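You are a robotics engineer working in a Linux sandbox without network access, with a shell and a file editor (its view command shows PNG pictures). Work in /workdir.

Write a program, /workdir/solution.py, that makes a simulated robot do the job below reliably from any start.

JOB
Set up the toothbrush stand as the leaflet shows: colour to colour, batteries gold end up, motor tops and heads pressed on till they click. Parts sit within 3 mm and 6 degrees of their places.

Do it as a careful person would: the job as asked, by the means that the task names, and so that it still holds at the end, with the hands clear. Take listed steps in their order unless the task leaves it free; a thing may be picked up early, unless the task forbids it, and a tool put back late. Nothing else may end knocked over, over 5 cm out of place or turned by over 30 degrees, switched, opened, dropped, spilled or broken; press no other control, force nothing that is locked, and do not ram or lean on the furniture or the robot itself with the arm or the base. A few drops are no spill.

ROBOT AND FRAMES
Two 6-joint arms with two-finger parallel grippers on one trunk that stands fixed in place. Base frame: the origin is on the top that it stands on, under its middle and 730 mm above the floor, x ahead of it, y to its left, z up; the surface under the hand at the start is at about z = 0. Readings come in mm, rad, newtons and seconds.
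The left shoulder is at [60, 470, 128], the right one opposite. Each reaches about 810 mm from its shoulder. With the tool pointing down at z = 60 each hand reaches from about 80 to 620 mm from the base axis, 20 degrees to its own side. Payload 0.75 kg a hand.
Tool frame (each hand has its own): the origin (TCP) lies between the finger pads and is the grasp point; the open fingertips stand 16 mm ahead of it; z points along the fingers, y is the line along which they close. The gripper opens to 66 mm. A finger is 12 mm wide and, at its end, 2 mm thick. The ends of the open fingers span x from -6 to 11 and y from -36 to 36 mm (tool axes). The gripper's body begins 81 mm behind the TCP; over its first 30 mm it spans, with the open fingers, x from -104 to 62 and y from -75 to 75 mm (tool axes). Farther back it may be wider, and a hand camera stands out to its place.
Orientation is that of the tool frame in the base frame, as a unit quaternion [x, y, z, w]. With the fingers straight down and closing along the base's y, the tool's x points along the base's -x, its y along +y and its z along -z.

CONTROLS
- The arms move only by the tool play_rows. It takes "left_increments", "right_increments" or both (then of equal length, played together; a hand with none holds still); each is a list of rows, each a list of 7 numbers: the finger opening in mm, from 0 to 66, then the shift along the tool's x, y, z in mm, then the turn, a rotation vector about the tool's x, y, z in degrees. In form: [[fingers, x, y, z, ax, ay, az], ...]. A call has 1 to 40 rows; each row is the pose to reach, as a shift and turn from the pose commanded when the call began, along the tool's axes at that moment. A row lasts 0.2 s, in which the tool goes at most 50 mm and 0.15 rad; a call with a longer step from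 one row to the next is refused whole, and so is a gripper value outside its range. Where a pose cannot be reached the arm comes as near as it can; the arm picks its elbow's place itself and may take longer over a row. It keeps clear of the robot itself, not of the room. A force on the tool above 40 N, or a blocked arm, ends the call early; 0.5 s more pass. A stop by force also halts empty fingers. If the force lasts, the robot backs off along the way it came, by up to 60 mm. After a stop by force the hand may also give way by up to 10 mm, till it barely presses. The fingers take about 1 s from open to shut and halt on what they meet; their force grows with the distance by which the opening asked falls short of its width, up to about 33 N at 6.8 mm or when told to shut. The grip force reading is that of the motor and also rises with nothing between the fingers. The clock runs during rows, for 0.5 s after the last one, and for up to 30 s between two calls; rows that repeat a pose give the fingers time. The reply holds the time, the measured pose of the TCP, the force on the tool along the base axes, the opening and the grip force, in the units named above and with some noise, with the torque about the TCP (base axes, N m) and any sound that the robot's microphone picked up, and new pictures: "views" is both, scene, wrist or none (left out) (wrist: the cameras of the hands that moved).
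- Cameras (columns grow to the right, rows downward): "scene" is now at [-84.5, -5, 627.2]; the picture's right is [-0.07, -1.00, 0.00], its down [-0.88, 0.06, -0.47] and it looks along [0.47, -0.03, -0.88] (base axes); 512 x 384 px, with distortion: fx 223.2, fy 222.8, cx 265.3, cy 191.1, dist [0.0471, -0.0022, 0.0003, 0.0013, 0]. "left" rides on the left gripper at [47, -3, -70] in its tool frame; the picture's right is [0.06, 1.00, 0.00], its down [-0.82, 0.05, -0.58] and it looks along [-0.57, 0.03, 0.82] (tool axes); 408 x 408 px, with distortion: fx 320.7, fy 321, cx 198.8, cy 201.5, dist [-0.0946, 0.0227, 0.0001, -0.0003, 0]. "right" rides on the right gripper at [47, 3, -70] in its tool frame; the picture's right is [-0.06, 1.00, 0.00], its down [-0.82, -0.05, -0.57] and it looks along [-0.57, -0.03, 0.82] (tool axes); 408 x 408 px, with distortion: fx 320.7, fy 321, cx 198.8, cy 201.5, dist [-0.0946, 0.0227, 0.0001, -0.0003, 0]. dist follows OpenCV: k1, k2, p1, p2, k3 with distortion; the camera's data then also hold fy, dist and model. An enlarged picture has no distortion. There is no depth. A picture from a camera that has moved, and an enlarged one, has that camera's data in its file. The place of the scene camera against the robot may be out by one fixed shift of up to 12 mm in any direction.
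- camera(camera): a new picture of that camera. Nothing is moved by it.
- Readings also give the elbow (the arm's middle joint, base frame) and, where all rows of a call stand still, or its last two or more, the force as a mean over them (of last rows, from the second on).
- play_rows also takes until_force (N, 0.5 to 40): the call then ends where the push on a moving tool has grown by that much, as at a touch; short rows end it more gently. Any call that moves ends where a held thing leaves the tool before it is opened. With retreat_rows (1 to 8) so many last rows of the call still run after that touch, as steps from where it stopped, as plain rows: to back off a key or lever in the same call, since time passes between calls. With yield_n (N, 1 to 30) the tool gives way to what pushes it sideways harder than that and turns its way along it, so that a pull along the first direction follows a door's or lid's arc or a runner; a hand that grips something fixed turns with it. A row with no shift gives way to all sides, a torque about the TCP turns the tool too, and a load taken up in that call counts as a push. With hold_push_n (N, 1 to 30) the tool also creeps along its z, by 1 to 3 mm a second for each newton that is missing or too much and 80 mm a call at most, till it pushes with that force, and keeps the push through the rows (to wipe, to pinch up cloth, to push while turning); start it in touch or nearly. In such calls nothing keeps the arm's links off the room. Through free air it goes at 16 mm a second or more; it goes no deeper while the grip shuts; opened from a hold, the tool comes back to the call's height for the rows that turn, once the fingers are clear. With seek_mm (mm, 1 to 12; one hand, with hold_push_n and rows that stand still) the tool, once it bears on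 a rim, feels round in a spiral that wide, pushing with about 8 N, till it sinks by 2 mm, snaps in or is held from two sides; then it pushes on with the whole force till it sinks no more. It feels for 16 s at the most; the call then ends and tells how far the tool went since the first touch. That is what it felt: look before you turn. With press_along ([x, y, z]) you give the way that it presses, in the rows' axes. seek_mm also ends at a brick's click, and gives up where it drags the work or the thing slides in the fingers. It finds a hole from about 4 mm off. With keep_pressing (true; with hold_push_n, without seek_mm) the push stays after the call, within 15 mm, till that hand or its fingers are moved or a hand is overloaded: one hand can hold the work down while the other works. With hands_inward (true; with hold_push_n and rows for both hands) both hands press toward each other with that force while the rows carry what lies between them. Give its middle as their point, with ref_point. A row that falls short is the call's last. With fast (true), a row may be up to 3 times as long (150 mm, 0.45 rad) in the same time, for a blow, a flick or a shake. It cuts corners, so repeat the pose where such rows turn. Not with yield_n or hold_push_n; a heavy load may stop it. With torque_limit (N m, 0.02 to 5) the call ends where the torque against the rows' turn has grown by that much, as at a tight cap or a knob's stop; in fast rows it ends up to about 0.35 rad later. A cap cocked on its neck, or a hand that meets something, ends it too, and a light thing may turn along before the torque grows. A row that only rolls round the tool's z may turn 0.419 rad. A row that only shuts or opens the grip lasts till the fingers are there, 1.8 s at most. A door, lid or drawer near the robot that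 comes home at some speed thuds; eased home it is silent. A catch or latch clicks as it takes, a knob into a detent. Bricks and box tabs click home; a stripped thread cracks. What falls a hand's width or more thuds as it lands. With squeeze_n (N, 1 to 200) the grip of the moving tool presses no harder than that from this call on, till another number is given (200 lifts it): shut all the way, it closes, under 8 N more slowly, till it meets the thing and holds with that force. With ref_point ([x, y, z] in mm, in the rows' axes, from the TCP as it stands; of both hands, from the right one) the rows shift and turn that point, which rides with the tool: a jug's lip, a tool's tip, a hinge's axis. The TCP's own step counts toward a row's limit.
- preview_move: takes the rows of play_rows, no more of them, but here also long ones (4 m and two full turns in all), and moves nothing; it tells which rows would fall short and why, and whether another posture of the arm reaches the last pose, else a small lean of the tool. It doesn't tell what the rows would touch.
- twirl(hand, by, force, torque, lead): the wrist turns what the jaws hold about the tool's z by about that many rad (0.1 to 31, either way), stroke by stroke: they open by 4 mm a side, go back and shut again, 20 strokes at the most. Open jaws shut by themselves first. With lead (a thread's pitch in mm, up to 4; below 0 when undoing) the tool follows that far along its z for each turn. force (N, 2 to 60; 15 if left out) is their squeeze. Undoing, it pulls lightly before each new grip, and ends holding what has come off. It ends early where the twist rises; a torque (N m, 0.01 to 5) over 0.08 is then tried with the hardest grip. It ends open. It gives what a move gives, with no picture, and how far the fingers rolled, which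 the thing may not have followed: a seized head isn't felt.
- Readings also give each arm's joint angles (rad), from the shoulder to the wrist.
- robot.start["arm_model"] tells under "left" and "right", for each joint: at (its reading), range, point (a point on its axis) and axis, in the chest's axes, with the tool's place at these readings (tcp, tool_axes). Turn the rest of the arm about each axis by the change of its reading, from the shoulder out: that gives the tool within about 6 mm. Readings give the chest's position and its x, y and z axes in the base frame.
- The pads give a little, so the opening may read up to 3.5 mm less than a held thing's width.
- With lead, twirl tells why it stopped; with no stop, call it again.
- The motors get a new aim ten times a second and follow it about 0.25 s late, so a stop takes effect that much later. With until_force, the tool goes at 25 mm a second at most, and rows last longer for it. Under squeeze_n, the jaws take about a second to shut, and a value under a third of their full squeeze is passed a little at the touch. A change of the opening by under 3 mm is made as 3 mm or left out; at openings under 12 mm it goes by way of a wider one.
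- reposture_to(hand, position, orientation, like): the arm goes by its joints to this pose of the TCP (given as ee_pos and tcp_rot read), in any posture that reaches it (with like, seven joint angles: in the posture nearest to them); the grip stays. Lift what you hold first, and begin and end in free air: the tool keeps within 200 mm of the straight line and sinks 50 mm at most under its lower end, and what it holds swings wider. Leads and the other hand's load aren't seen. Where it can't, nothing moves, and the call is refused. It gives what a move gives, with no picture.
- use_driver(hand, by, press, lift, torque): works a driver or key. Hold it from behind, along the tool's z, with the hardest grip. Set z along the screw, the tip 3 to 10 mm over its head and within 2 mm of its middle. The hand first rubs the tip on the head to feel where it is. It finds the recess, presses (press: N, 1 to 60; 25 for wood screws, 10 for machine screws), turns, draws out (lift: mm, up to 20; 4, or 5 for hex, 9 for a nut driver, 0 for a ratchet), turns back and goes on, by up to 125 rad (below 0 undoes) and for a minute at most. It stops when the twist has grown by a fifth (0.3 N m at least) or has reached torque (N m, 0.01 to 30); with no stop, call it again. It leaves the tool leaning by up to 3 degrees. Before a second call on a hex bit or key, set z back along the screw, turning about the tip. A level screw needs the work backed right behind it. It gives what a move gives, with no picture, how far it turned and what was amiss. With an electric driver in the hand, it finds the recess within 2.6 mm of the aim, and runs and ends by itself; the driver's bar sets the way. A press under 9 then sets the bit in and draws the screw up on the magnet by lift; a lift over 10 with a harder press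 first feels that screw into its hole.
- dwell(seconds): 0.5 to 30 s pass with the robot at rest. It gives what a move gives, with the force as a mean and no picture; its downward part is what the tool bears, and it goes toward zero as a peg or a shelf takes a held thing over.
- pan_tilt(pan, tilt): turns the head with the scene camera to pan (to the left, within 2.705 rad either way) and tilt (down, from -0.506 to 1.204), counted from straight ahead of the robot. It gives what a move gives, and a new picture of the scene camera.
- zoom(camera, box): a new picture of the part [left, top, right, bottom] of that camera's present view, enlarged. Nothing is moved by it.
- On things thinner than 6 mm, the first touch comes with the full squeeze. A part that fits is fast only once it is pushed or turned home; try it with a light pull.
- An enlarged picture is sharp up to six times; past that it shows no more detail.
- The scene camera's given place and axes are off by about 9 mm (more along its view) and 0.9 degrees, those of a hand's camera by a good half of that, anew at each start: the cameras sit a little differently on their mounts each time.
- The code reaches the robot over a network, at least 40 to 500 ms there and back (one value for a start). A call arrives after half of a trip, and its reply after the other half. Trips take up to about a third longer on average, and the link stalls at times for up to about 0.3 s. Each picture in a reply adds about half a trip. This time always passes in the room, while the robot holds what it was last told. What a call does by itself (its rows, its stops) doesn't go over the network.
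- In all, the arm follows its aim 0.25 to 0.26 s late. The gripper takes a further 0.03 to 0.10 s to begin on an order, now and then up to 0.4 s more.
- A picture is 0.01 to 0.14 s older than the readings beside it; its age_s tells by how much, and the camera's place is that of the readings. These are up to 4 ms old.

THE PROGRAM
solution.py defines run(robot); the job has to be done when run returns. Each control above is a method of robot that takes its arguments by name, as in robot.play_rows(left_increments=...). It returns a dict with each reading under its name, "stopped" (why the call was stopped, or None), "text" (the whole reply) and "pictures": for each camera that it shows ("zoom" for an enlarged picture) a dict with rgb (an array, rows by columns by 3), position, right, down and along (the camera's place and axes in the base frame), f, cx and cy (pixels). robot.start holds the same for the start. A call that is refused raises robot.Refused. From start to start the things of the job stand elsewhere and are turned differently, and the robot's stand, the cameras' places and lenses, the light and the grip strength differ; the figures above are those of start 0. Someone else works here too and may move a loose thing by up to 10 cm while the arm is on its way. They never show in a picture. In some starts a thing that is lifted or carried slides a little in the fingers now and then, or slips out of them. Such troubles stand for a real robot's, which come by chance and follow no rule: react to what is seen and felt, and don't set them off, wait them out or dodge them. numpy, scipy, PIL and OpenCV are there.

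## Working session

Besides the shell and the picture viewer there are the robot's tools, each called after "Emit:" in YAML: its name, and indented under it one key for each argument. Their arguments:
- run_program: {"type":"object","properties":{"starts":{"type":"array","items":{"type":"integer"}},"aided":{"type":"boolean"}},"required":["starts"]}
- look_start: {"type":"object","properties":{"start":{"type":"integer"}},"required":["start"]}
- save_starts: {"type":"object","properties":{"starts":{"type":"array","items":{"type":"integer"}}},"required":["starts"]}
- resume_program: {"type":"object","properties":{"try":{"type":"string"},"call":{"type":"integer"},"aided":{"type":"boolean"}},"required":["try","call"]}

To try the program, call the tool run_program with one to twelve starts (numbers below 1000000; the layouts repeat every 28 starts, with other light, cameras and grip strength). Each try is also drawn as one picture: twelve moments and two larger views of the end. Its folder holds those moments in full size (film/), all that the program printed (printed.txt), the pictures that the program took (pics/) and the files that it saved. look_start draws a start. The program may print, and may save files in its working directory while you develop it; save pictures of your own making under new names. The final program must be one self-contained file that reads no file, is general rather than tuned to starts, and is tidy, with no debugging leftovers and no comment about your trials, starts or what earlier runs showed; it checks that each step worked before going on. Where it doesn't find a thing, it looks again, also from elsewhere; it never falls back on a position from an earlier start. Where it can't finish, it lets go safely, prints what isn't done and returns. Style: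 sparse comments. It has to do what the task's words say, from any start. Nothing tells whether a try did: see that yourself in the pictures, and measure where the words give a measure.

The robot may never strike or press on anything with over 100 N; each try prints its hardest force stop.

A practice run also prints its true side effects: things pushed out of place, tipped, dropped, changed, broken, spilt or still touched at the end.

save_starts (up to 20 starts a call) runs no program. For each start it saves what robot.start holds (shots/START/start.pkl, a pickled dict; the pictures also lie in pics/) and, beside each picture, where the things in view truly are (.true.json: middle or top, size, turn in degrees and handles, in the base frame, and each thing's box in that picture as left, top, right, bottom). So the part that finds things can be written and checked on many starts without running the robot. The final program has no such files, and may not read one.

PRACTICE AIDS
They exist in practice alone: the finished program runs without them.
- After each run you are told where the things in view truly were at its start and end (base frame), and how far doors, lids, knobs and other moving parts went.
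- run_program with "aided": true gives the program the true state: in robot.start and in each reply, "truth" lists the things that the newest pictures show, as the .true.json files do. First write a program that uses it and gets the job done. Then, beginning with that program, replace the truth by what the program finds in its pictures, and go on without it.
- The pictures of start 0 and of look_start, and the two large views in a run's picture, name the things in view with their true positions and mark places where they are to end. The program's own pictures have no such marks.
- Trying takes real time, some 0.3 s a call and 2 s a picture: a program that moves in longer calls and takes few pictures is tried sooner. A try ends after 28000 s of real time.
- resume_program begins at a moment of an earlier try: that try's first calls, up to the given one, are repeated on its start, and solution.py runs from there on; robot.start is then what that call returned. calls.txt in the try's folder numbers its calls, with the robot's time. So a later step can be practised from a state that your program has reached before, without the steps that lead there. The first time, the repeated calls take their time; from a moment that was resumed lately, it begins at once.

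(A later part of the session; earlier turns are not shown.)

```bash
cd /workdir && ls -la && wc -l src/*.py exp/*.py && cat build.py
```

```text
total 108
drwxr-xr-x  8 agent agent  4096 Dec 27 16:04 .
drwxr-xr-x 22 root  root   4096 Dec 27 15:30 ..
-rw-r--r--  1 agent agent   236 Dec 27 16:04 build.py
drwxr-xr-x  2 agent agent  4096 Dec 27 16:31 exp
-rw-r--r--  1 agent agent   525 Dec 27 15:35 mont.py
drwxr-xr-x  2 agent agent  4096 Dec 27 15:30 pics
drwxr-xr-x 19 agent agent  4096 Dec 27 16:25 runs
drwxr-xr-x 26 agent agent  4096 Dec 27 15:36 shots
-rw-r--r--  1 agent agent 64996 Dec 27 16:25 solution.py
drwxr-xr-x  2 agent agent  4096 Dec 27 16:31 src
drwxr-xr-x  3 agent agent  4096 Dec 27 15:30 start0
    94 src/01_base.py
   217 src/02_shapes.py
   264 src/03_vision.py
    78 src/04_belief.py
   116 src/05_arm.py
   351 src/06_scene.py
   178 src/07_hand.py
   273 src/08_plan.py
    94 exp/ba1.py
    40 exp/base.py
    37 exp/debug.py
    14 exp/draw.py
    18 exp/e1.py
    23 exp/e2.py
    40 exp/e3.py
    12 exp/e4.py
    15 exp/e5.py
    23 exp/e6.py
    28 exp/kin.py
     5 exp/lib.py
    33 exp/ortho.py
    22 exp/plot.py
    33 exp/t_find.py
    41 exp/t_finger.py
    16 exp/t_plan.py
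    31 exp/vis0.py
  2096 total
import glob,sys
parts=[open(f).read().strip('\n') for f in sorted(glob.glob('src/[0-9]*.py'))]
for extra in sys.argv[1:]: parts.append(open('exp/%s.py'%extra).read().strip('\n'))
open('solution.py','w').write('\n\n\n'.join(parts)+'\n')
```

```bash
cd /workdir && cat src/01_base.py src/02_shapes.py
```

```text
"""Sets up the toothbrush stand: beaker and tube, handles, batteries, motor tops, heads.

Every thing has a solid model whose outline is fitted to the pictures. One Kalman filter holds
the poses of the things together with the errors of the cameras and of the arms' readings.
Lengths are in mm and angles in rad.
"""
import functools
import itertools

import cv2
import numpy as np
from scipy.spatial import ConvexHull
from scipy.spatial.transform import Rotation

DEG = np.pi / 180
EX, EY, EZ = np.eye(3)


class Trouble(Exception):
    """A step did not work as planned."""


def unit(v):
    return v / np.maximum(np.linalg.norm(v, axis=-1, keepdims=True), 1e-12)


def turn(vector):
    return Rotation.from_rotvec(np.array(vector, float)).as_matrix()


def turn_of(R):
    return Rotation.from_matrix(R).as_rotvec()


def pose(R=np.eye(3), p=(0, 0, 0)):
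    R, p = np.asarray(R, float), np.asarray(p, float)
    T = np.zeros(np.broadcast_shapes(R.shape[:-2], p.shape[:-1]) + (4, 4))
    T[..., :3, :3], T[..., :3, 3], T[..., 3, 3] = R, p, 1
    return T


def flat(x, y, yaw=0.0, z=0.0):
    return pose(turn(EZ * yaw), (x, y, z))


def moved(T, by):
    return pose(T[..., :3, :3], T[..., :3, 3] + by)


def inverse(T):
    R = np.swapaxes(T[..., :3, :3], -1, -2)
    return pose(R, -(R @ T[..., :3, 3:])[..., 0])


def apply(T, points):
    return points @ np.swapaxes(T[..., :3, :3], -1, -2) + T[..., None, :3, 3]


def point(T, local):
    return T[..., :3, :3] @ np.asarray(local, float) + T[..., :3, 3]


def frame(z, x):
    """Rotation with the given z axis and with its x axis as near as may be to x."""
    z, x = np.broadcast_arrays(unit(np.asarray(z, float)), x)
    y = unit(np.cross(z, x + [1e-7, 2e-7, 3e-7]))
    return np.stack([np.cross(y, z), y, z], -1)


def adjoint(T):
    """Maps a small shift and turn in T's axes to a twist in the axes of T's parent."""
    A = np.zeros((6, 6))
    A[:3, :3] = A[3:, 3:] = T[:3, :3]
    A[:3, 3:] = np.cross(T[:3, 3], T[:3, :3].T).T
    return A


def yaw_of(T):
    return np.arctan2(T[..., 1, 0], T[..., 0, 0])


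def tilt_of(T):
    return np.arccos(np.clip(T[..., 2, 2], -1, 1))


def wrap(angle, period=2 * np.pi):
    return (angle + period / 2) % period - period / 2


def spread(shift, angle):
    """Standard deviations of a pose: three shifts in mm and three turns given in degrees."""
    return np.r_[np.broadcast_to(shift, 3), np.broadcast_to(angle, 3) * DEG]


# Solid models. A thing's z is its upright axis and its front is -x.

WOOD, BOARD, WHITE, BLACK, RED, YELLOW, GREEN, BLUE, TEAL, ORANGE, GOLD, OTHER = range(12)
COLOURS = {"red": RED, "yellow": YELLOW, "green": GREEN, "blue": BLUE}
ROW = {"red": 81.0, "yellow": 27.0, "green": -27.0, "blue": -81.0}
SIDES = 32
AROUND = np.arange(SIDES) * 2 * np.pi / SIDES
PLATE_Z, BOARD_Z, BOARD_HALF = 14.0, 8.0, 110.0
SOCKET_X, SOCKET_Z = -34.0, 44.0
BEAKER_AT, TUBE_AT = (28.0, 54.0), (28.0, -54.0)
TUBE = np.array([(16, 14.5, 14.5), (40, 13.4, 16.2), (63, 10.6, 18), (87, 6, 19.8), (110, 0.6, 21.5)])
LEAFLET_HALF, LEAFLET_RUN, LEAFLET_Z = 212.0, 154.0, 266.0


def ring(z, rx, ry=None, at=(0, 0)):
    ry = rx if ry is None else ry
    return np.c_[at[0] + rx * np.cos(AROUND), at[1] + ry * np.sin(AROUND), np.full(SIDES, z)]


def square(z, x0, x1, y0, y1, corner=0.05):
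    arc = np.linspace(0, np.pi / 2, SIDES // 4)
    middles = [(x1 - corner, y1 - corner), (x0 + corner, y1 - corner),
               (x0 + corner, y0 + corner), (x1 - corner, y0 + corner)]
    return np.vstack([np.c_[x + corner * np.cos(arc + i * np.pi / 2),
                            y + corner * np.sin(arc + i * np.pi / 2), np.full(len(arc), z)]
                      for i, (x, y) in enumerate(middles)])


def piece(low, high, side, bottom=None, top=None):
    return low, high, [side] * SIDES + [side if bottom is None else bottom,
                                        side if top is None else top]


def lathe(profile, at=(0, 0)):
    """Pieces from rows (z, radius, colour from here up to the next row)."""
    return [piece(ring(a[0], a[1], at=at), ring(b[0], b[1], at=at), a[2])
            for a, b in zip(profile, profile[1:])]


def patch(z, radius, colour, at=(0, 0)):
    return piece(ring(z - 0.03, radius, at=at), ring(z + 0.03, radius, at=at), colour)


def sideways(x, z, ry, rz=None):
    return ring(x, ry, rz)[:, [2, 0, 1]] + [0, 0, z]


class Shape:
    """Convex pieces, each spanned by two rings, with a colour class on every face."""

    def __init__(self, pieces, blocks=(), is_round=False, pitch=None):
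        self.is_round = is_round
        self.low, self.high, self.colour = (np.array(v) for v in zip(*pieces))
        self.blocks = list(blocks)
        corners = np.concatenate([self.low, self.high], 1)
        middle = (self.low + self.high) / 2
        axis = unit(self.high.mean(1) - self.low.mean(1))[:, None]
        cap = unit(np.cross(self.low[:, 8] - self.low[:, 0], self.low[:, 16] - self.low[:, 0]))
        cap = (cap * np.sign((cap * axis[:, 0]).sum(1, keepdims=True)))[:, None]
        rise = self.high - self.low
        side = unit(np.cross(np.roll(middle, -1, 1) - middle, rise + np.roll(rise, -1, 1)))
        side *= np.sign((side * (middle - middle.mean(1, keepdims=True))).sum(2, keepdims=True))
        self.normal = np.concatenate([side, -cap, cap], 1)
        self.offset = (self.normal @ corners.transpose(0, 2, 1)).max(2)
        self.middles = corners.mean(1)
        self.radii = np.linalg.norm(corners - self.middles[:, None], axis=2).max(1)
        self.corners = corners.reshape(-1, 3)
        self.middle = (self.corners.min(0) + self.corners.max(0)) / 2
        self.radius = np.linalg.norm(self.corners - self.middle, axis=1).max()
        self.pitch = pitch or max(0.8, self.radius / 50)
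        rings = np.unique(np.concatenate([self.low, self.high]).round(4), axis=0)
        self.rim, self.rim_way = self.along(rings.reshape(-1, 3),
                                            np.roll(rings, -1, 1).reshape(-1, 3))
        self.skin = self.cover()

    def along(self, a, b):
        """Evenly spaced points on the segments from a to b, and their directions."""
        length = np.linalg.norm(b - a, axis=1)
        end = np.cumsum(length)
        s = np.arange(self.pitch / 2, end[-1], self.pitch)
        i = np.searchsorted(end, s)
        way = unit(b - a)[i]
        return b[i] - way * (end[i] - s)[:, None], way

    def outline(self, eye):
        """Points that may lie on an edge in a picture taken from eye, and the edges' directions."""
        facing = self.normal[:, :SIDES] @ eye > self.offset[:, :SIDES]
        change = facing != np.roll(facing, 1, 1)
        if not change.any():
            return self.rim, self.rim_way
        points, way = self.along(self.low[change], self.high[change])
        return np.vstack([self.rim, points]), np.vstack([self.rim_way, way])

    def cast(self, eye, rays):
        """For the rays that hit: their indices, the distances and the colours, farthest first."""
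        to = self.middles - eye
        reach = rays @ to.T
        i, j = np.nonzero((to ** 2).sum(1) - reach ** 2 < self.radii ** 2)
        slope = np.einsum("nfk,nk->nf", self.normal[j], rays[i])
        t = (self.offset - self.normal @ eye)[j] / np.where(np.abs(slope) < 1e-9, 1e-9, slope)
        enter = np.where(slope <= -1e-9, t, -np.inf)
        face, near = enter.argmax(1), enter.max(1)
        hit = np.nonzero((near > 0) & (near < np.where(slope > -1e-9, t, np.inf).min(1)))[0]
        hit = hit[np.argsort(-near[hit])]
        return i[hit], near[hit], self.colour[j[hit], face[hit]]

    def cover(self, count=900):
        """Points spread over the outside: places, normals times area, colours."""
        ends = [np.broadcast_to(r.mean(1, keepdims=True), r.shape) for r in (self.low, self.high)]
        a = np.stack([self.low, ends[0], ends[1]], 1)
        b = np.stack([self.high, self.low, self.high], 1)
        a2, b2 = np.roll(a, -1, 2), np.roll(b, -1, 2)
        area = np.cumsum(np.linalg.norm(np.cross(b2 - a, b - a2), axis=-1)) / 2
        n = np.arange(count) + 0.5
        at = np.unravel_index(np.searchsorted(area, n / count * area[-1]), a.shape[:3])
        u, v = (n * 0.7549 % 1)[:, None], (n * 0.5698 % 1)[:, None]
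        v = np.where(at[1][:, None] > 0, np.sqrt(v), v)
        places = (a[at] * (1 - u) + a2[at] * u) * (1 - v) + (b[at] * (1 - u) + b2[at] * u) * v
        face = at[0], np.where(at[1] > 0, SIDES - 1 + at[1], at[2])
        normals = self.normal[face]
        depth = self.normal @ (places + 0.02 * normals).T - self.offset[..., None]
        depth[at[0], 0, np.arange(count)] = 1
        bare = depth.max(1).min(0) > 0
        return places[bare], normals[bare] * area[-1] / count, self.colour[face][bare]


def post(z0, z1, r0, r1=None, at=(0, 0)):
    """An upright cone as an obstacle."""
    return "post", np.array([at[0], at[1], (z0 + z1) / 2]), (r0, r0 if r1 is None else r1, z1 - z0)


def box(x0, x1, y0, y1, z0, z1):
    return "box", np.array([x0 + x1, y0 + y1, z0 + z1]) / 2, np.array([x1 - x0, y1 - y0, z1 - z0]) / 2


def handle_shape(colour, with_button=False):
    button = [piece(sideways(-14, 55, 3.3, 4.4), sideways(-12.2, 55, 4.5, 6), WHITE)]
    return Shape(lathe([(0, 13, WHITE), (33, 13, colour), (69, 13, WHITE), (78, 13)])
                 + [patch(78, 8, OTHER)] + button * with_button, [post(0, 78, 13)], not with_button)


def battery_shape():
    return Shape(lathe([(0, 7, BLACK), (36, 7, GOLD), (48.7, 7, OTHER), (49.2, 6.5)])
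                 + lathe([(49.2, 2.7, OTHER), (50.5, 2.7)]) + [patch(0, 5, OTHER)],
                 [post(0, 50, 7)], True)


def top_shape(colour):
    return Shape(lathe([(0, 13, colour), (29, 13, WHITE), (38, 11.3, WHITE), (45, 7.5)])
                 + lathe([(45, 2, WHITE), (59, 2)]) + [patch(0, 8, OTHER)],
                 [post(0, 34, 13), post(34, 45, 12.5, 8), post(45, 59, 2)], True)


def head_shape(colour):
    return Shape(lathe([(0, 6.5, colour), (16, 6.5, WHITE), (35, 4.2, WHITE), (55, 3.5)])
                 + [piece(sideways(-3, 59.5, 6.7), sideways(3.7, 59.5, 6.7), WHITE),
                    piece(sideways(-10.3, 59.5, 5.6), sideways(-3, 59.5, 5.6), WHITE, OTHER)],
                 [post(0, 16, 6.5), post(16, 53, 6.5, 3.3), box(-10.5, 3.7, -6.5, 6.5, 53, 66)])


def beaker_shape():
    return Shape(lathe([(0, 24, ORANGE), (75, 28)]), [post(0, 75, 24, 28)], True)


def tube_shape():
    body = [piece(ring(*a), ring(*b), TEAL) for a, b in zip(TUBE, TUBE[1:])]
    return Shape(lathe([(0, 14, WHITE), (16, 14)]) + body,
                 [post(0, 45, 14.5, 16), box(-12.5, 12.5, -18, 18, 45, 66),
                  box(-9.5, 9.5, -19.5, 19.5, 66, 84), box(-6, 6, -21, 21, 84, 98),
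                  box(-3.5, 3.5, -21.5, 21.5, 98, 110)])


def stand_shape():
    def plate(z, inset):
        return square(z, -62.5 + inset, 62.5 - inset, -110 + inset, 110 - inset, 4 - inset)

    pieces = [piece(plate(0, 0), plate(PLATE_Z - 1.5, 0), WHITE),
              piece(plate(PLATE_Z - 1.5, 0), plate(PLATE_Z, 1.5), WHITE)]
    blocks = [box(-62.5, 62.5, -110, 110, 0, PLATE_Z)]
    cups = [((SOCKET_X, ROW[name]), 18.2, SOCKET_Z, colour) for name, colour in COLOURS.items()]
    for at, radius, z, colour in cups + [(BEAKER_AT, 28.6, 24, OTHER), (TUBE_AT, 18.5, 32, OTHER)]:
        pieces += lathe([(PLATE_Z, radius, colour), (z, radius)], at)
        pieces.append(patch(z, radius - 4.5, OTHER, at))
        blocks.append(post(PLATE_Z, z, radius, at=at))
    return Shape(pieces, blocks)


def board_shape(radius, z):
    """A parts board with its row of holders or pins."""
    h, row = BOARD_HALF, [(-68, y * 55 / 54) for y in ROW.values()]
    return Shape([piece(square(0, -h, h, -h, h), square(BOARD_Z, -h, h, -h, h), BOARD)]
                 + [lathe([(BOARD_Z, radius, OTHER), (z, radius)], at)[0] for at in row],
                 [box(-h, h, -h, h, 0, BOARD_Z)] + [post(BOARD_Z, z, radius, at=at) for at in row])


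def leaflet_shape():
    h, run = LEAFLET_HALF, LEAFLET_RUN
    return Shape([piece(square(0, 0, run + 26, -h, h), square(LEAFLET_Z, run - 1, run + 1, -h, h),
                        WHITE)], [("tent", np.array([run, 0, 0]), (run, h, LEAFLET_Z))])


FINGER = np.array([(16, -1.4, 8.5, -0.1, 1.7), (-36, -20.2, 19.3, 5.15, 23.3),
                   (-50, -26, 27, 6.3, 40), (-80, -26, 27, 6.3, 60)])


@functools.lru_cache(8)
def fingers_shape(opening):
    """Both fingers in the tool frame, from rows (z, x0, x1, inner face, outer face)."""
    pieces = []
    for side in (1, -1):
        rings = [square(z, x0, x1, *sorted([side * (opening / 2 + a), side * (opening / 2 + b)]))
                 for z, x0, x1, a, b in FINGER]
        pieces += [piece(low, high, OTHER if i else BLACK)
                   for i, (high, low) in enumerate(zip(rings, rings[1:]))]
    return Shape(pieces, pitch=1.0)
```

```bash
cd /workdir && cat src/03_vision.py src/04_belief.py src/05_arm.py
```

```text
# Pictures. A colour is described by log(R/G), log(G/B) and the log of its brightness.

TINTS = [  # class, share of a usual picture, mean, standard deviations, their correlation
    (WOOD, 0.35, (0.30, 0.33, 4.60), (0.06, 0.07, 0.30), 0.6),
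    (BOARD, 0.15, (0.23, 0.40, 4.75), (0.04, 0.08, 0.25), 0.5),
    (WHITE, 0.15, (0.06, 0.08, 5.00), (0.045, 0.06, 0.35), 0.6),
    (BLACK, 0.10, (0.10, 0.12, 3.50), (0.10, 0.11, 0.35), 0.7),
    (RED, 0.02, (0.92, 0.14, 4.25), (0.18, 0.09, 0.35), 0.3),
    (YELLOW, 0.02, (0.22, 1.12, 4.55), (0.05, 0.25, 0.35), 0.3),
    (GREEN, 0.02, (-0.43, 0.45, 4.45), (0.14, 0.10, 0.38), -0.2),
    (BLUE, 0.02, (-0.36, -0.39, 4.35), (0.12, 0.13, 0.38), 0.7),
    (TEAL, 0.02, (-0.92, -0.03, 4.40), (0.30, 0.07, 0.35), 0.4),
    (ORANGE, 0.02, (0.72, 1.20, 4.10), (0.09, 0.28, 0.40), 0.5),
    (GOLD, 0.01, (0.47, 1.20, 4.05), (0.08, 0.30, 0.30), 0.5),
    (OTHER, 0.12, (0.15, 0.30, 4.30), (0.60, 0.70, 0.80), 0.0)]
SHARE, TINT, TINT_SPREAD, TINT_TIE = (np.array(v) for v in list(zip(*TINTS))[1:])
TINT_WEIGHT = np.linalg.inv([np.outer(s, s) * [[1, r, 0], [r, 1, 0], [0, 0, 1]]
                             for s, r in zip(TINT_SPREAD, TINT_TIE)])
CELL_LOW, CELL_SIZE, CELLS = np.array([-1.8, -1.1, 2.0]), np.array([0.03, 0.04, 0.2]), (120, 90, 20)


def class_chances(tints):
    off = tints[:, None] - TINT
    far = np.einsum("nki,kij,nkj->nk", off, TINT_WEIGHT, off, optimize=True)
    chance = SHARE * np.sqrt(np.linalg.det(TINT_WEIGHT)) * (1 + far / 12) ** -7.5
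    return chance / chance.sum(1, keepdims=True)


def agreement_table():
    """For each cell of colour space and each class: from -1 (not it) to 1 (it).

    A blank row follows, and then the cells again for pixels that can only speak against a class.
    """
    tints = CELL_LOW + (np.indices(CELLS).reshape(3, -1).T + 0.5) * CELL_SIZE
    odds = np.log(class_chances(tints) / np.maximum(SHARE, 0.08) + 1e-9)
    odds[:, OTHER] = 0
    table = np.vstack([np.clip(odds / 1.5, -1, 1), np.zeros(len(TINT))])
    for colour, alike in ((GOLD, YELLOW), (YELLOW, GOLD), (ORANGE, GOLD)):
        table[:-1, colour] = np.maximum(table[:-1, colour], np.clip(odds[:, alike] / 1.5, -1, 0.4))
    return np.vstack([table, np.minimum(table, 0)]).astype(np.float32)


AGREEMENT = agreement_table()
BLANK = np.prod(CELLS)


class View:
    """A picture without distortion, seen from the frame `camera`."""

    def __init__(self, camera, rgb, f, centre):
        self.camera, self.f, self.centre = camera, f, np.array(centre, float)
        self.size = np.array(rgb.shape[1::-1])
        self.rgb = np.sqrt(rgb.astype(np.float32) + 8)
        logs = np.log(cv2.GaussianBlur(rgb, (3, 3), 0.7).astype(np.float32) + 8)
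        tints = logs @ np.float32([[1, 0, 1 / 3], [-1, 1, 1 / 3], [0, -1, 1 / 3]])
        filled = rgb.any(2)
        step = max(1, filled.sum() // 3000)
        tints -= self.colour_cast(tints[filled][::step])
        cell = ((tints - np.float32(CELL_LOW)) / np.float32(CELL_SIZE)).astype(np.int32)
        self.cell = np.ravel_multi_index(tuple(cell.transpose(2, 0, 1)), CELLS, "clip")
        self.cell[~filled] = BLANK
        self.cell[[0, -1]] = self.cell[:, [0, -1]] = BLANK

    @staticmethod
    def colour_cast(tints):
        cast = np.zeros(3)
        for _ in range(5):
            chance = class_chances(tints - cast)
            count = chance.sum(0) + 1e-6
            weight = np.minimum(count / len(tints) * 10, 1)[:, None, None] * TINT_WEIGHT
            off = chance.T @ tints / count[:, None] - TINT
            cast = np.linalg.solve(weight.sum(0) + np.diag([150, 100, 8]),
                                   np.einsum("kij,kj->i", weight, off))
        return cast.astype(np.float32)

    def project(self, points):
        return self.f * points[..., :2] / np.maximum(points[..., 2:], 1) + self.centre

    def rays(self, pixels):
        flat_rays = (pixels - self.centre) / self.f
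        return unit(np.concatenate([flat_rays, np.ones_like(flat_rays[..., :1])], -1))

    def cells_at(self, pixels, cell=None):
        at = np.clip(pixels + 0.5, 0, self.size - 1).astype(int)
        return (self.cell if cell is None else cell)[at[..., 1], at[..., 0]]

    def shows(self, pixels, margin=0):
        return ((pixels > margin) & (pixels < self.size - 1 - margin)).all(-1) \
            & (self.cells_at(pixels) != BLANK)

    def slopes(self, T, points):
        """How the pixels of a thing's points move with a small shift and turn of the thing."""
        seen = apply(T, points)
        lens = np.zeros((len(points), 2, 3))
        lens[:, 0, 0] = lens[:, 1, 1] = 1
        lens[:, :, 2] = -seen[:, :2] / seen[:, 2:]
        shift = lens * (self.f / seen[:, 2])[:, None, None] @ T[:3, :3]
        return np.concatenate([shift, np.cross(points[:, None], shift)], 2)


def first_hits(rays, solids):
    """The nearest of the solids (shape, pose in the camera) on each ray: which, how far, colour."""
    which, far = np.full(len(rays), -1), np.full(len(rays), np.inf)
    colour = np.full(len(rays), OTHER)
    for k, (shape, T) in enumerate(solids):
        middle = point(T, shape.middle)
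        near = np.nonzero(middle @ middle - (rays @ middle) ** 2 < shape.radius ** 2)[0]
        if len(near):
            i, t, c = shape.cast(inverse(T)[:3, 3], rays[near] @ T[:3, :3])
            closer = t < far[near[i]]
            i = near[i[closer]]
            which[i], far[i], colour[i] = k, t[closer], c[closer]
    return which, far, colour


def visible_skin(view, shape, T, others):
    """Mask of the skin points in sight, and the area in pixels that each stands for."""
    places, normals, _ = shape.skin
    seen = apply(T, places)
    far = np.linalg.norm(seen, axis=1)
    area = -((normals @ T[:3, :3].T) * seen).sum(1) * view.f ** 2 / np.maximum(seen[:, 2], 15) ** 3
    mask = (area > 0) & (seen[:, 2] > 15) & view.shows(view.project(seen))
    mask[mask] = first_hits(unit(seen[mask]), [(shape, T)] + others)[1] > far[mask] - 0.5
    return mask, area


def skin_scores(view, shape, poses, mask=slice(None), cell=None):
    """For each pose: the pixels that have the model's colours, less those that have others."""
    places, normals, colours = (v[mask] for v in shape.skin)
    seen = apply(poses, places)
    facing = inverse(poses)[:, :3, 3] @ normals.T - (places * normals).sum(1)
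    area = np.maximum(facing, 0) * view.f ** 2 / np.maximum(seen[..., 2], 15) ** 3
    return (AGREEMENT[view.cells_at(view.project(seen), cell), colours] * area).sum(1)


def skin_agreement(view, shape, T, others):
    """How well the colour that fits worst agrees, from -1 to 1, and the pixels in sight."""
    mask, area = visible_skin(view, shape, T, others)
    places, _, colours = (v[mask & (shape.skin[2] != OTHER)] for v in shape.skin)
    area = area[mask & (shape.skin[2] != OTHER)]
    agree = AGREEMENT[view.cells_at(view.project(apply(T, places))), colours]
    means = [np.average(agree[colours == c], weights=area[colours == c]) for c in set(colours)
             if area[colours == c].sum() > 0.12 * area.sum() and (colours == c).sum() > 5]
    return min(means, default=0.0), area.sum()


def nudged(T, steps):
    return T @ pose(turn(steps[..., 3:]), steps[..., :3])


def align(view, shape, T, prior, mask=slice(None), cell=None, count=160):
    """The pose within the prior whose colours fit best, by rounds of random tries."""
    rng = np.random.default_rng(0)
    values, axes = np.linalg.eigh(prior)
    root = axes * np.sqrt(np.maximum(values, 0))
    mean, shape_of = np.zeros(6), np.eye(6) * 1.3
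    for _ in range(6):
        tries = mean + rng.normal(size=(count, 6)) @ shape_of.T
        tries[0] = mean
        score = skin_scores(view, shape, nudged(T, tries @ root.T), mask, cell)
        order = np.argsort((tries ** 2).sum(1) * np.abs(score).max() / 300 - score)[:count // 8]
        mean = tries[order].mean(0)
        shape_of = np.linalg.cholesky(np.cov(tries[order].T) + 0.15 * shape_of @ shape_of.T)
    return nudged(T, root @ mean), score[order].mean()


def model_edges(view, shape, T, others):
    """The thing's edges in sight: points, their normals in the picture and both sides' colours."""
    points, way = shape.outline(inverse(T)[:3, 3])
    seen = apply(T, points)
    pixels = view.project(seen)
    keep = (seen[:, 2] > 15) & view.shows(pixels, 5)
    points, way, seen, pixels = points[keep], way[keep], seen[keep], pixels[keep]
    normal = unit(view.project(apply(T, points + way * 0.1)) - pixels)[:, ::-1] * [1, -1]
    step = np.array([-0.3, 0.3, -2.5, 2.5])[:, None, None]
    hits = first_hits(view.rays(pixels + step * normal).reshape(-1, 3), [(shape, T)] + others)
    which, far, colour = (v.reshape(4, -1) for v in hits)
    behind = far - np.linalg.norm(seen, axis=1)
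    blur = 1 + 4 * np.sqrt(seen[:, 2] / view.f)
    on = (which[:2] == 0) & (np.abs(behind[:2]) < blur)
    clear = (behind[:2] > -blur).all(0) & (which[:2] == which[2:]).all(0) \
        & (colour[:2] == colour[2:]).all(0)
    outline = on.any(0) & (which[:2] != 0).any(0) & ((behind[:2].max(0) > 2 * blur) | ~on.all(0))
    outline &= np.where(on[0], which[1] <= 0, which[0] <= 0) | (behind[:2].max(0) > 2 * blur) \
        | (colour[0] != colour[1])
    step_down = on.any(0) & (behind[:2].max(0) > 2 * blur)
    border = (which[:2] == 0).all(0) & (colour[0] != colour[1]) & (colour[:2] != OTHER).all(0)
    keep = clear & on.any(0) & (outline | step_down & (colour[0] != colour[1]) | border)
    flip = ~on[0]
    normal[flip] *= -1
    inner, outer = np.where(flip, colour[1], colour[0]), np.where(flip, colour[0], colour[1])
    keep &= (inner != OTHER) & ((inner != outer) | (inner == WHITE))
    return points[keep], normal[keep], inner[keep], outer[keep], ~on.all(0)[keep]


def find_edges(view, pixels, normal, inner, outer, reach):
    """Offsets along the normals to the likeliest edges in the picture, and how sure each is."""
    steps = np.arange(-reach - 3, reach + 3.1, 0.5)
    line = pixels[:, None] + steps[:, None] * normal[:, None]
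    side = normal[:, None, ::-1] * [1, -1]
    profile = sum(cv2.remap(view.rgb, np.float32(line + k * side), None, cv2.INTER_CUBIC,
                            borderMode=cv2.BORDER_REPLICATE) for k in (-1, 0, 1)) / 3
    slope = np.linalg.norm(profile[:, 4:] - profile[:, :-4], axis=2)
    cells = view.cells_at(line)
    side_of = AGREEMENT[cells, inner[:, None]] - 0.5 * AGREEMENT[cells, outer[:, None]]
    change = (side_of[:, :-12] + side_of[:, 2:-10] - side_of[:, 10:-2] - side_of[:, 12:]) / 2
    before, here, after = slope[:, 3:-5], slope[:, 4:-4], slope[:, 5:-3]
    offsets = steps[6:-6]
    merit = np.log(here + 0.1) + 0.8 * change - 0.8 * (offsets / reach) ** 2
    merit[(here < before) | (here <= after)] = -99
    best = np.arange(len(pixels)), merit.argmax(1)
    bend = np.minimum(before[best] - 2 * here[best] + after[best], -1e-6)
    sure = np.clip((here[best] - 0.4) / 1.2, 0, 1) * np.clip(0.4 + 0.6 * change[best], 0.05, 1)
    return offsets[best[1]] + 0.25 * (before[best] - after[best]) / bend, sure * (merit[best] > -99)


def difference(A, B):
    """The small shift and turn, in A's axes, that leads from A to B."""
    D = inverse(A) @ B
    return np.r_[D[:3, 3], turn_of(D[:3, :3])]


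def fit_edges(view, shape, expected, prior, T, others, reach=4):
    """Fits the outline, beginning at T.

    Returns the pose, the evidence (rows H and values y with H @ step = y at unit noise)
    and the share of the edges that were found; or None if too few edges are in sight.
    """
    stiffness = np.zeros((7, 7))
    stiffness[:6, :6] = np.linalg.inv(prior + np.diag(spread(0.01, 0.01) ** 2))
    grown = 0.0
    passes = np.geomspace(2 * reach, 3, 3 + (reach > 6)).round()
    for reach, tolerance in zip(passes, (passes - 0.6) / 2):
        points, normal, inner, outer, is_outline = model_edges(view, shape, T, others)
        if len(points) < 15:
            return None
        scale = view.f / point(T, shape.middle)[2].clip(30)
        stiffness[6, 6] = 1 / (0.25 ** 2 + (0.08 * scale) ** 2)
        pixels = view.project(apply(T, points))
        offset, sure = find_edges(view, pixels, normal, inner, outer, reach)
        sure = sure * min(1, shape.pitch * scale / 3) / 0.6 ** 2
        target = (pixels * normal).sum(1) + offset
        swing = view.slopes(T, points)[:, :, 5]
        turning = np.abs((normal * swing).sum(1)) > 0.25 * scale * np.hypot(*points.T[:2]).clip(0, 15)
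        turning &= not shape.is_round
        for width in tolerance * np.array([3, 2, 1.4, 1, 1]):
            J = np.c_[np.einsum("ni,nij->nj", normal, view.slopes(T, points)), is_outline]
            J[:, 5] *= turning
            miss = target - (view.project(apply(T, points)) * normal).sum(1) - grown * is_outline
            weight = sure / (1 + (miss / width) ** 2) ** 2
            info, pull = J.T * weight @ J, J.T * weight @ miss
            off = np.r_[difference(expected, T), grown]
            off[5] *= not shape.is_round
            step = np.linalg.solve(info + stiffness, pull - stiffness @ off)
            fitted, grown_at = T, grown
            T, grown = nudged(T, step[:6]), grown + step[6]
    share = info[:6, 6] / (info[6, 6] + stiffness[6, 6])
    pull = pull[:6] - share * (pull[6] - stiffness[6, 6] * grown_at)
    values, axes = np.linalg.eigh(info[:6, :6] - np.outer(share, info[6, :6]))
    values = np.sqrt(np.maximum(values, 1e-9))
    found = (np.abs(miss) < 1.2) & (sure > 0.15 * sure.max())
    telling = inner != outer
    return fitted, (values[:, None] * axes.T, axes.T @ pull / values), \
        found[telling].sum() / max(telling.sum(), 12)
# The filter. Frames hang on each other, and each adds its errors to one covariance.

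class Belief:
    def __init__(self):
        self.P = np.zeros((0, 0))
        self.frames = []

    def add(self, node, sigma):
        n = len(self.P)
        self.frames.append(node)
        self.P = np.pad(self.P, (0, len(sigma)))
        self.P[n:, n:] = np.diag(np.square(sigma))
        return slice(n, len(self.P))

    def slopes(self, a, b):
        """How the pose of b as seen from a changes with the errors, in b's axes."""
        return adjoint(inverse(b.pose())) @ (b.jacobian() - a.jacobian())

    def doubt(self, a, b):
        G = self.slopes(a, b)
        return G @ self.P @ G.T

    def fuse(self, a, b, measured, H, y, noise):
        """Takes in that b lies at `measured` from a, give or take a step with H @ step = y."""
        total = np.zeros(len(self.P))
        for _ in range(3):
            now = inverse(a.pose()) @ b.pose()
            C = H @ adjoint(inverse(measured) @ now) @ self.slopes(a, b)
            gain = np.linalg.solve(C @ self.P @ C.T + noise, C @ self.P).T
            new = gain @ (y - H @ difference(measured, now) + C @ total)
            for node in self.frames:
                node.correct((new - total)[node.slot])
            total = new
        self.P -= gain @ (C @ self.P)
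        self.P = (self.P + self.P.T) / 2


class Frame:
    """A pose that is fixed to a parent frame; its error is a twist in the parent's axes."""

    def __init__(self, belief, parent=None, local=np.eye(4), sigma=np.zeros(6)):
        self.belief, self.parent, self.local = belief, parent, local
        self.slot = belief.add(self, np.zeros(6))
        self.loosen(sigma)

    def pose(self):
        return self.parent.pose() @ self.local if self.parent else self.local

    def jacobian(self):
        J = self.parent.jacobian() if self.parent else np.zeros((6, len(self.belief.P)))
        J[:, self.slot] += adjoint(self.parent.pose()) if self.parent else np.eye(6)
        return J

    def correct(self, step):
        if step.any():
            mean_turn = turn(np.outer([0.1127, 0.5, 0.8873], step[3:])).T @ [5, 8, 5] / 18
            self.local = pose(turn(step[3:]), step[:3] @ mean_turn) @ self.local

    def put(self, parent, local, sigma=np.zeros(6)):
        """Starts afresh at a pose in the parent."""
        self.parent, self.local = parent, local
        self.belief.P[self.slot] = self.belief.P[:, self.slot] = 0
        self.loosen(sigma)

    def loosen(self, sigma, about=np.eye(4)):
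        """Adds doubt, given as shifts and turns of the local frame `about`."""
        A = adjoint(self.local @ about) * sigma
        self.belief.P[self.slot, self.slot] += A @ A.T

    def hang_on(self, parent):
        """Changes the parent and keeps the pose and what is known of it."""
        G, local, P = self.jacobian(), self.pose(), self.belief.P
        if parent:
            G = adjoint(inverse(parent.pose())) @ (G - parent.jacobian())
            local = inverse(parent.pose()) @ local
        self.parent, self.local = parent, local
        P[self.slot] = G @ P
        P[:, self.slot] = P @ G.T
# Kinematics. Joints: waist, shoulder, elbow, forearm roll, wrist pitch, tool roll.

UPPER, FORE, HAND, CRANK = 305.9, 300.0, 199.7, 0.1974
LOW = np.array([-175, -104, 2, -175, -105, -175]) * DEG
HIGH = np.array([175, 70, 178, 175, 126, 175]) * DEG
TOOL = np.array([-EZ, EY, EX]).T
DOWN = np.diag([-1.0, 1.0, -1.0])


def about(axis, angle):
    angle = np.asarray(angle, float)
    return turn(angle.reshape(-1, 1) * axis).reshape(angle.shape + (3, 3))


def links(q):
    """The frames at the six joints and at the TCP, from the shoulder."""
    q = np.moveaxis(q, -1, 0)
    waist = about(EZ, q[0])
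    upper = waist @ about(EY, q[1] + CRANK)
    fore = waist @ about(EY, q[1] + q[2] - np.pi / 2)
    roll = fore @ about(EX, q[3])
    pitch = roll @ about(EY, q[4])
    tool = pitch @ about(EX, q[5]) @ TOOL
    elbow = upper[..., 2] * UPPER
    wrist = elbow + fore[..., 0] * FORE
    return [pose(waist), pose(upper), pose(fore, elbow), pose(roll, wrist), pose(pitch, wrist),
            pose(tool, wrist), pose(tool, wrist + tool[..., 2] * HAND)]


def twists(q):
    """The motion that each joint gives, as columns."""
    frames = links(q)
    axes = np.array([T[:3, k] for T, k in zip(frames, (2, 1, 1, 0, 1, 2))])
    return np.vstack([np.cross([T[:3, 3] for T in frames[:6]], axes).T, axes.T])


def joints(T):
    """Joint angles for tool poses given from the shoulder; a straight elbow if too far."""
    x, y, z = np.moveaxis(T[..., :3, 3] - T[..., :3, 2] * HAND, -1, 0)
    far = np.sqrt(x * x + y * y + z * z)
    bend = np.arccos(np.clip((far ** 2 - UPPER ** 2 - FORE ** 2) / (2 * UPPER * FORE), -1, 1))
    lean = np.arctan2(np.hypot(x, y), z) - np.arctan2(FORE * np.sin(bend), UPPER + FORE * np.cos(bend))
    waist = np.arctan2(y, x)
    fore = about(EZ, waist) @ about(EY, lean + bend - np.pi / 2)
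    W = np.swapaxes(fore, -1, -2) @ T[..., :3, :3] @ TOOL.T
    return np.stack([waist, lean - CRANK, bend + CRANK, np.arctan2(W[..., 1, 0], -W[..., 2, 0]),
                     np.arccos(np.clip(W[..., 0, 0], -1, 1)),
                     np.arctan2(W[..., 0, 1], W[..., 0, 2])], -1)


def seen_from(picture):
    axes = np.array([picture["right"], picture["down"], picture["along"]], float).T
    return pose(Rotation.from_matrix(axes).as_matrix(), picture["position"])


class Arm(Frame):
    """The tool's true frame: the readings plus fixed joint errors and ones that drift."""

    FIXED = np.array([2.0, 2.0, 2.0, 2.0, 2.0, 2.0]) * DEG
    DRIFT = np.array([0.3, 0.6, 0.6, 0.4, 0.4, 0.3]) * DEG

    def __init__(self, belief, start, side):
        self.side = side
        self.sign = 1 if side == "left" else -1
        shoulder = np.array(start["arm_model"][side]["point"][1]) @ np.array(start["chest axes"])
        self.mount = pose(p=shoulder + start["chest position"])
        self.belief, self.parent = belief, Frame(belief, None, self.mount, spread(2, 0.3))
        self.errors = np.zeros(12)
        self.slot = belief.add(self, np.r_[self.FIXED, self.DRIFT])
        self.q = None
        self.read(start)
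        picture = start["pictures"][side]
        self.lens = picture["f"], np.array([picture["cx"], picture["cy"]])
        self.eye = inverse(self.reading) @ seen_from(picture)
        self.camera = Frame(belief, self, self.eye, spread(4, 0.5))
        self.held = None

    def read(self, reply):
        def get(name):
            return np.array(reply[f"{self.side}_{name}"], float)

        self.force, self.opening = get("contact_force"), float(get("gripper_width"))
        self.set_reading(pose(Rotation.from_quat(get("tcp_rot")).as_matrix(), get("ee_pos")))

    def set_reading(self, T):
        self.reading = T
        q = joints(inverse(self.mount) @ T)
        if self.q is not None:
            way = np.linalg.norm((q - self.q) * [1, 1, 1, 0.7, 0.7, 0.3])
            keep = np.exp(-way / 3 - 0.01 * np.tanh(np.abs(q - self.q) / (0.3 * DEG)))
            P, drift = self.belief.P, slice(self.slot.start + 6, self.slot.stop)
            P[drift] *= keep[:, None]
            P[:, drift] *= keep
            P[drift, drift] += np.diag((1 - keep ** 2) * self.DRIFT ** 2)
            self.errors[6:] *= keep
        self.q = q
        self.correct(np.zeros(12))

    def offset(self):
        return self.errors[:6] + self.errors[6:]

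    def correct(self, step):
        self.errors += step
        self.local = links(self.q + self.offset())[-1]

    def jacobian(self):
        J = self.parent.jacobian()
        J[:, self.slot] += np.tile(adjoint(self.parent.pose()) @ twists(self.q + self.offset()), 2)
        return J

    def solve(self, T):
        """The readings at which the tool truly has these poses."""
        return joints(inverse(self.parent.pose()) @ T) - self.offset()

    def tool_at(self, q):
        return self.parent.pose() @ links(q + self.offset())[-1]
```

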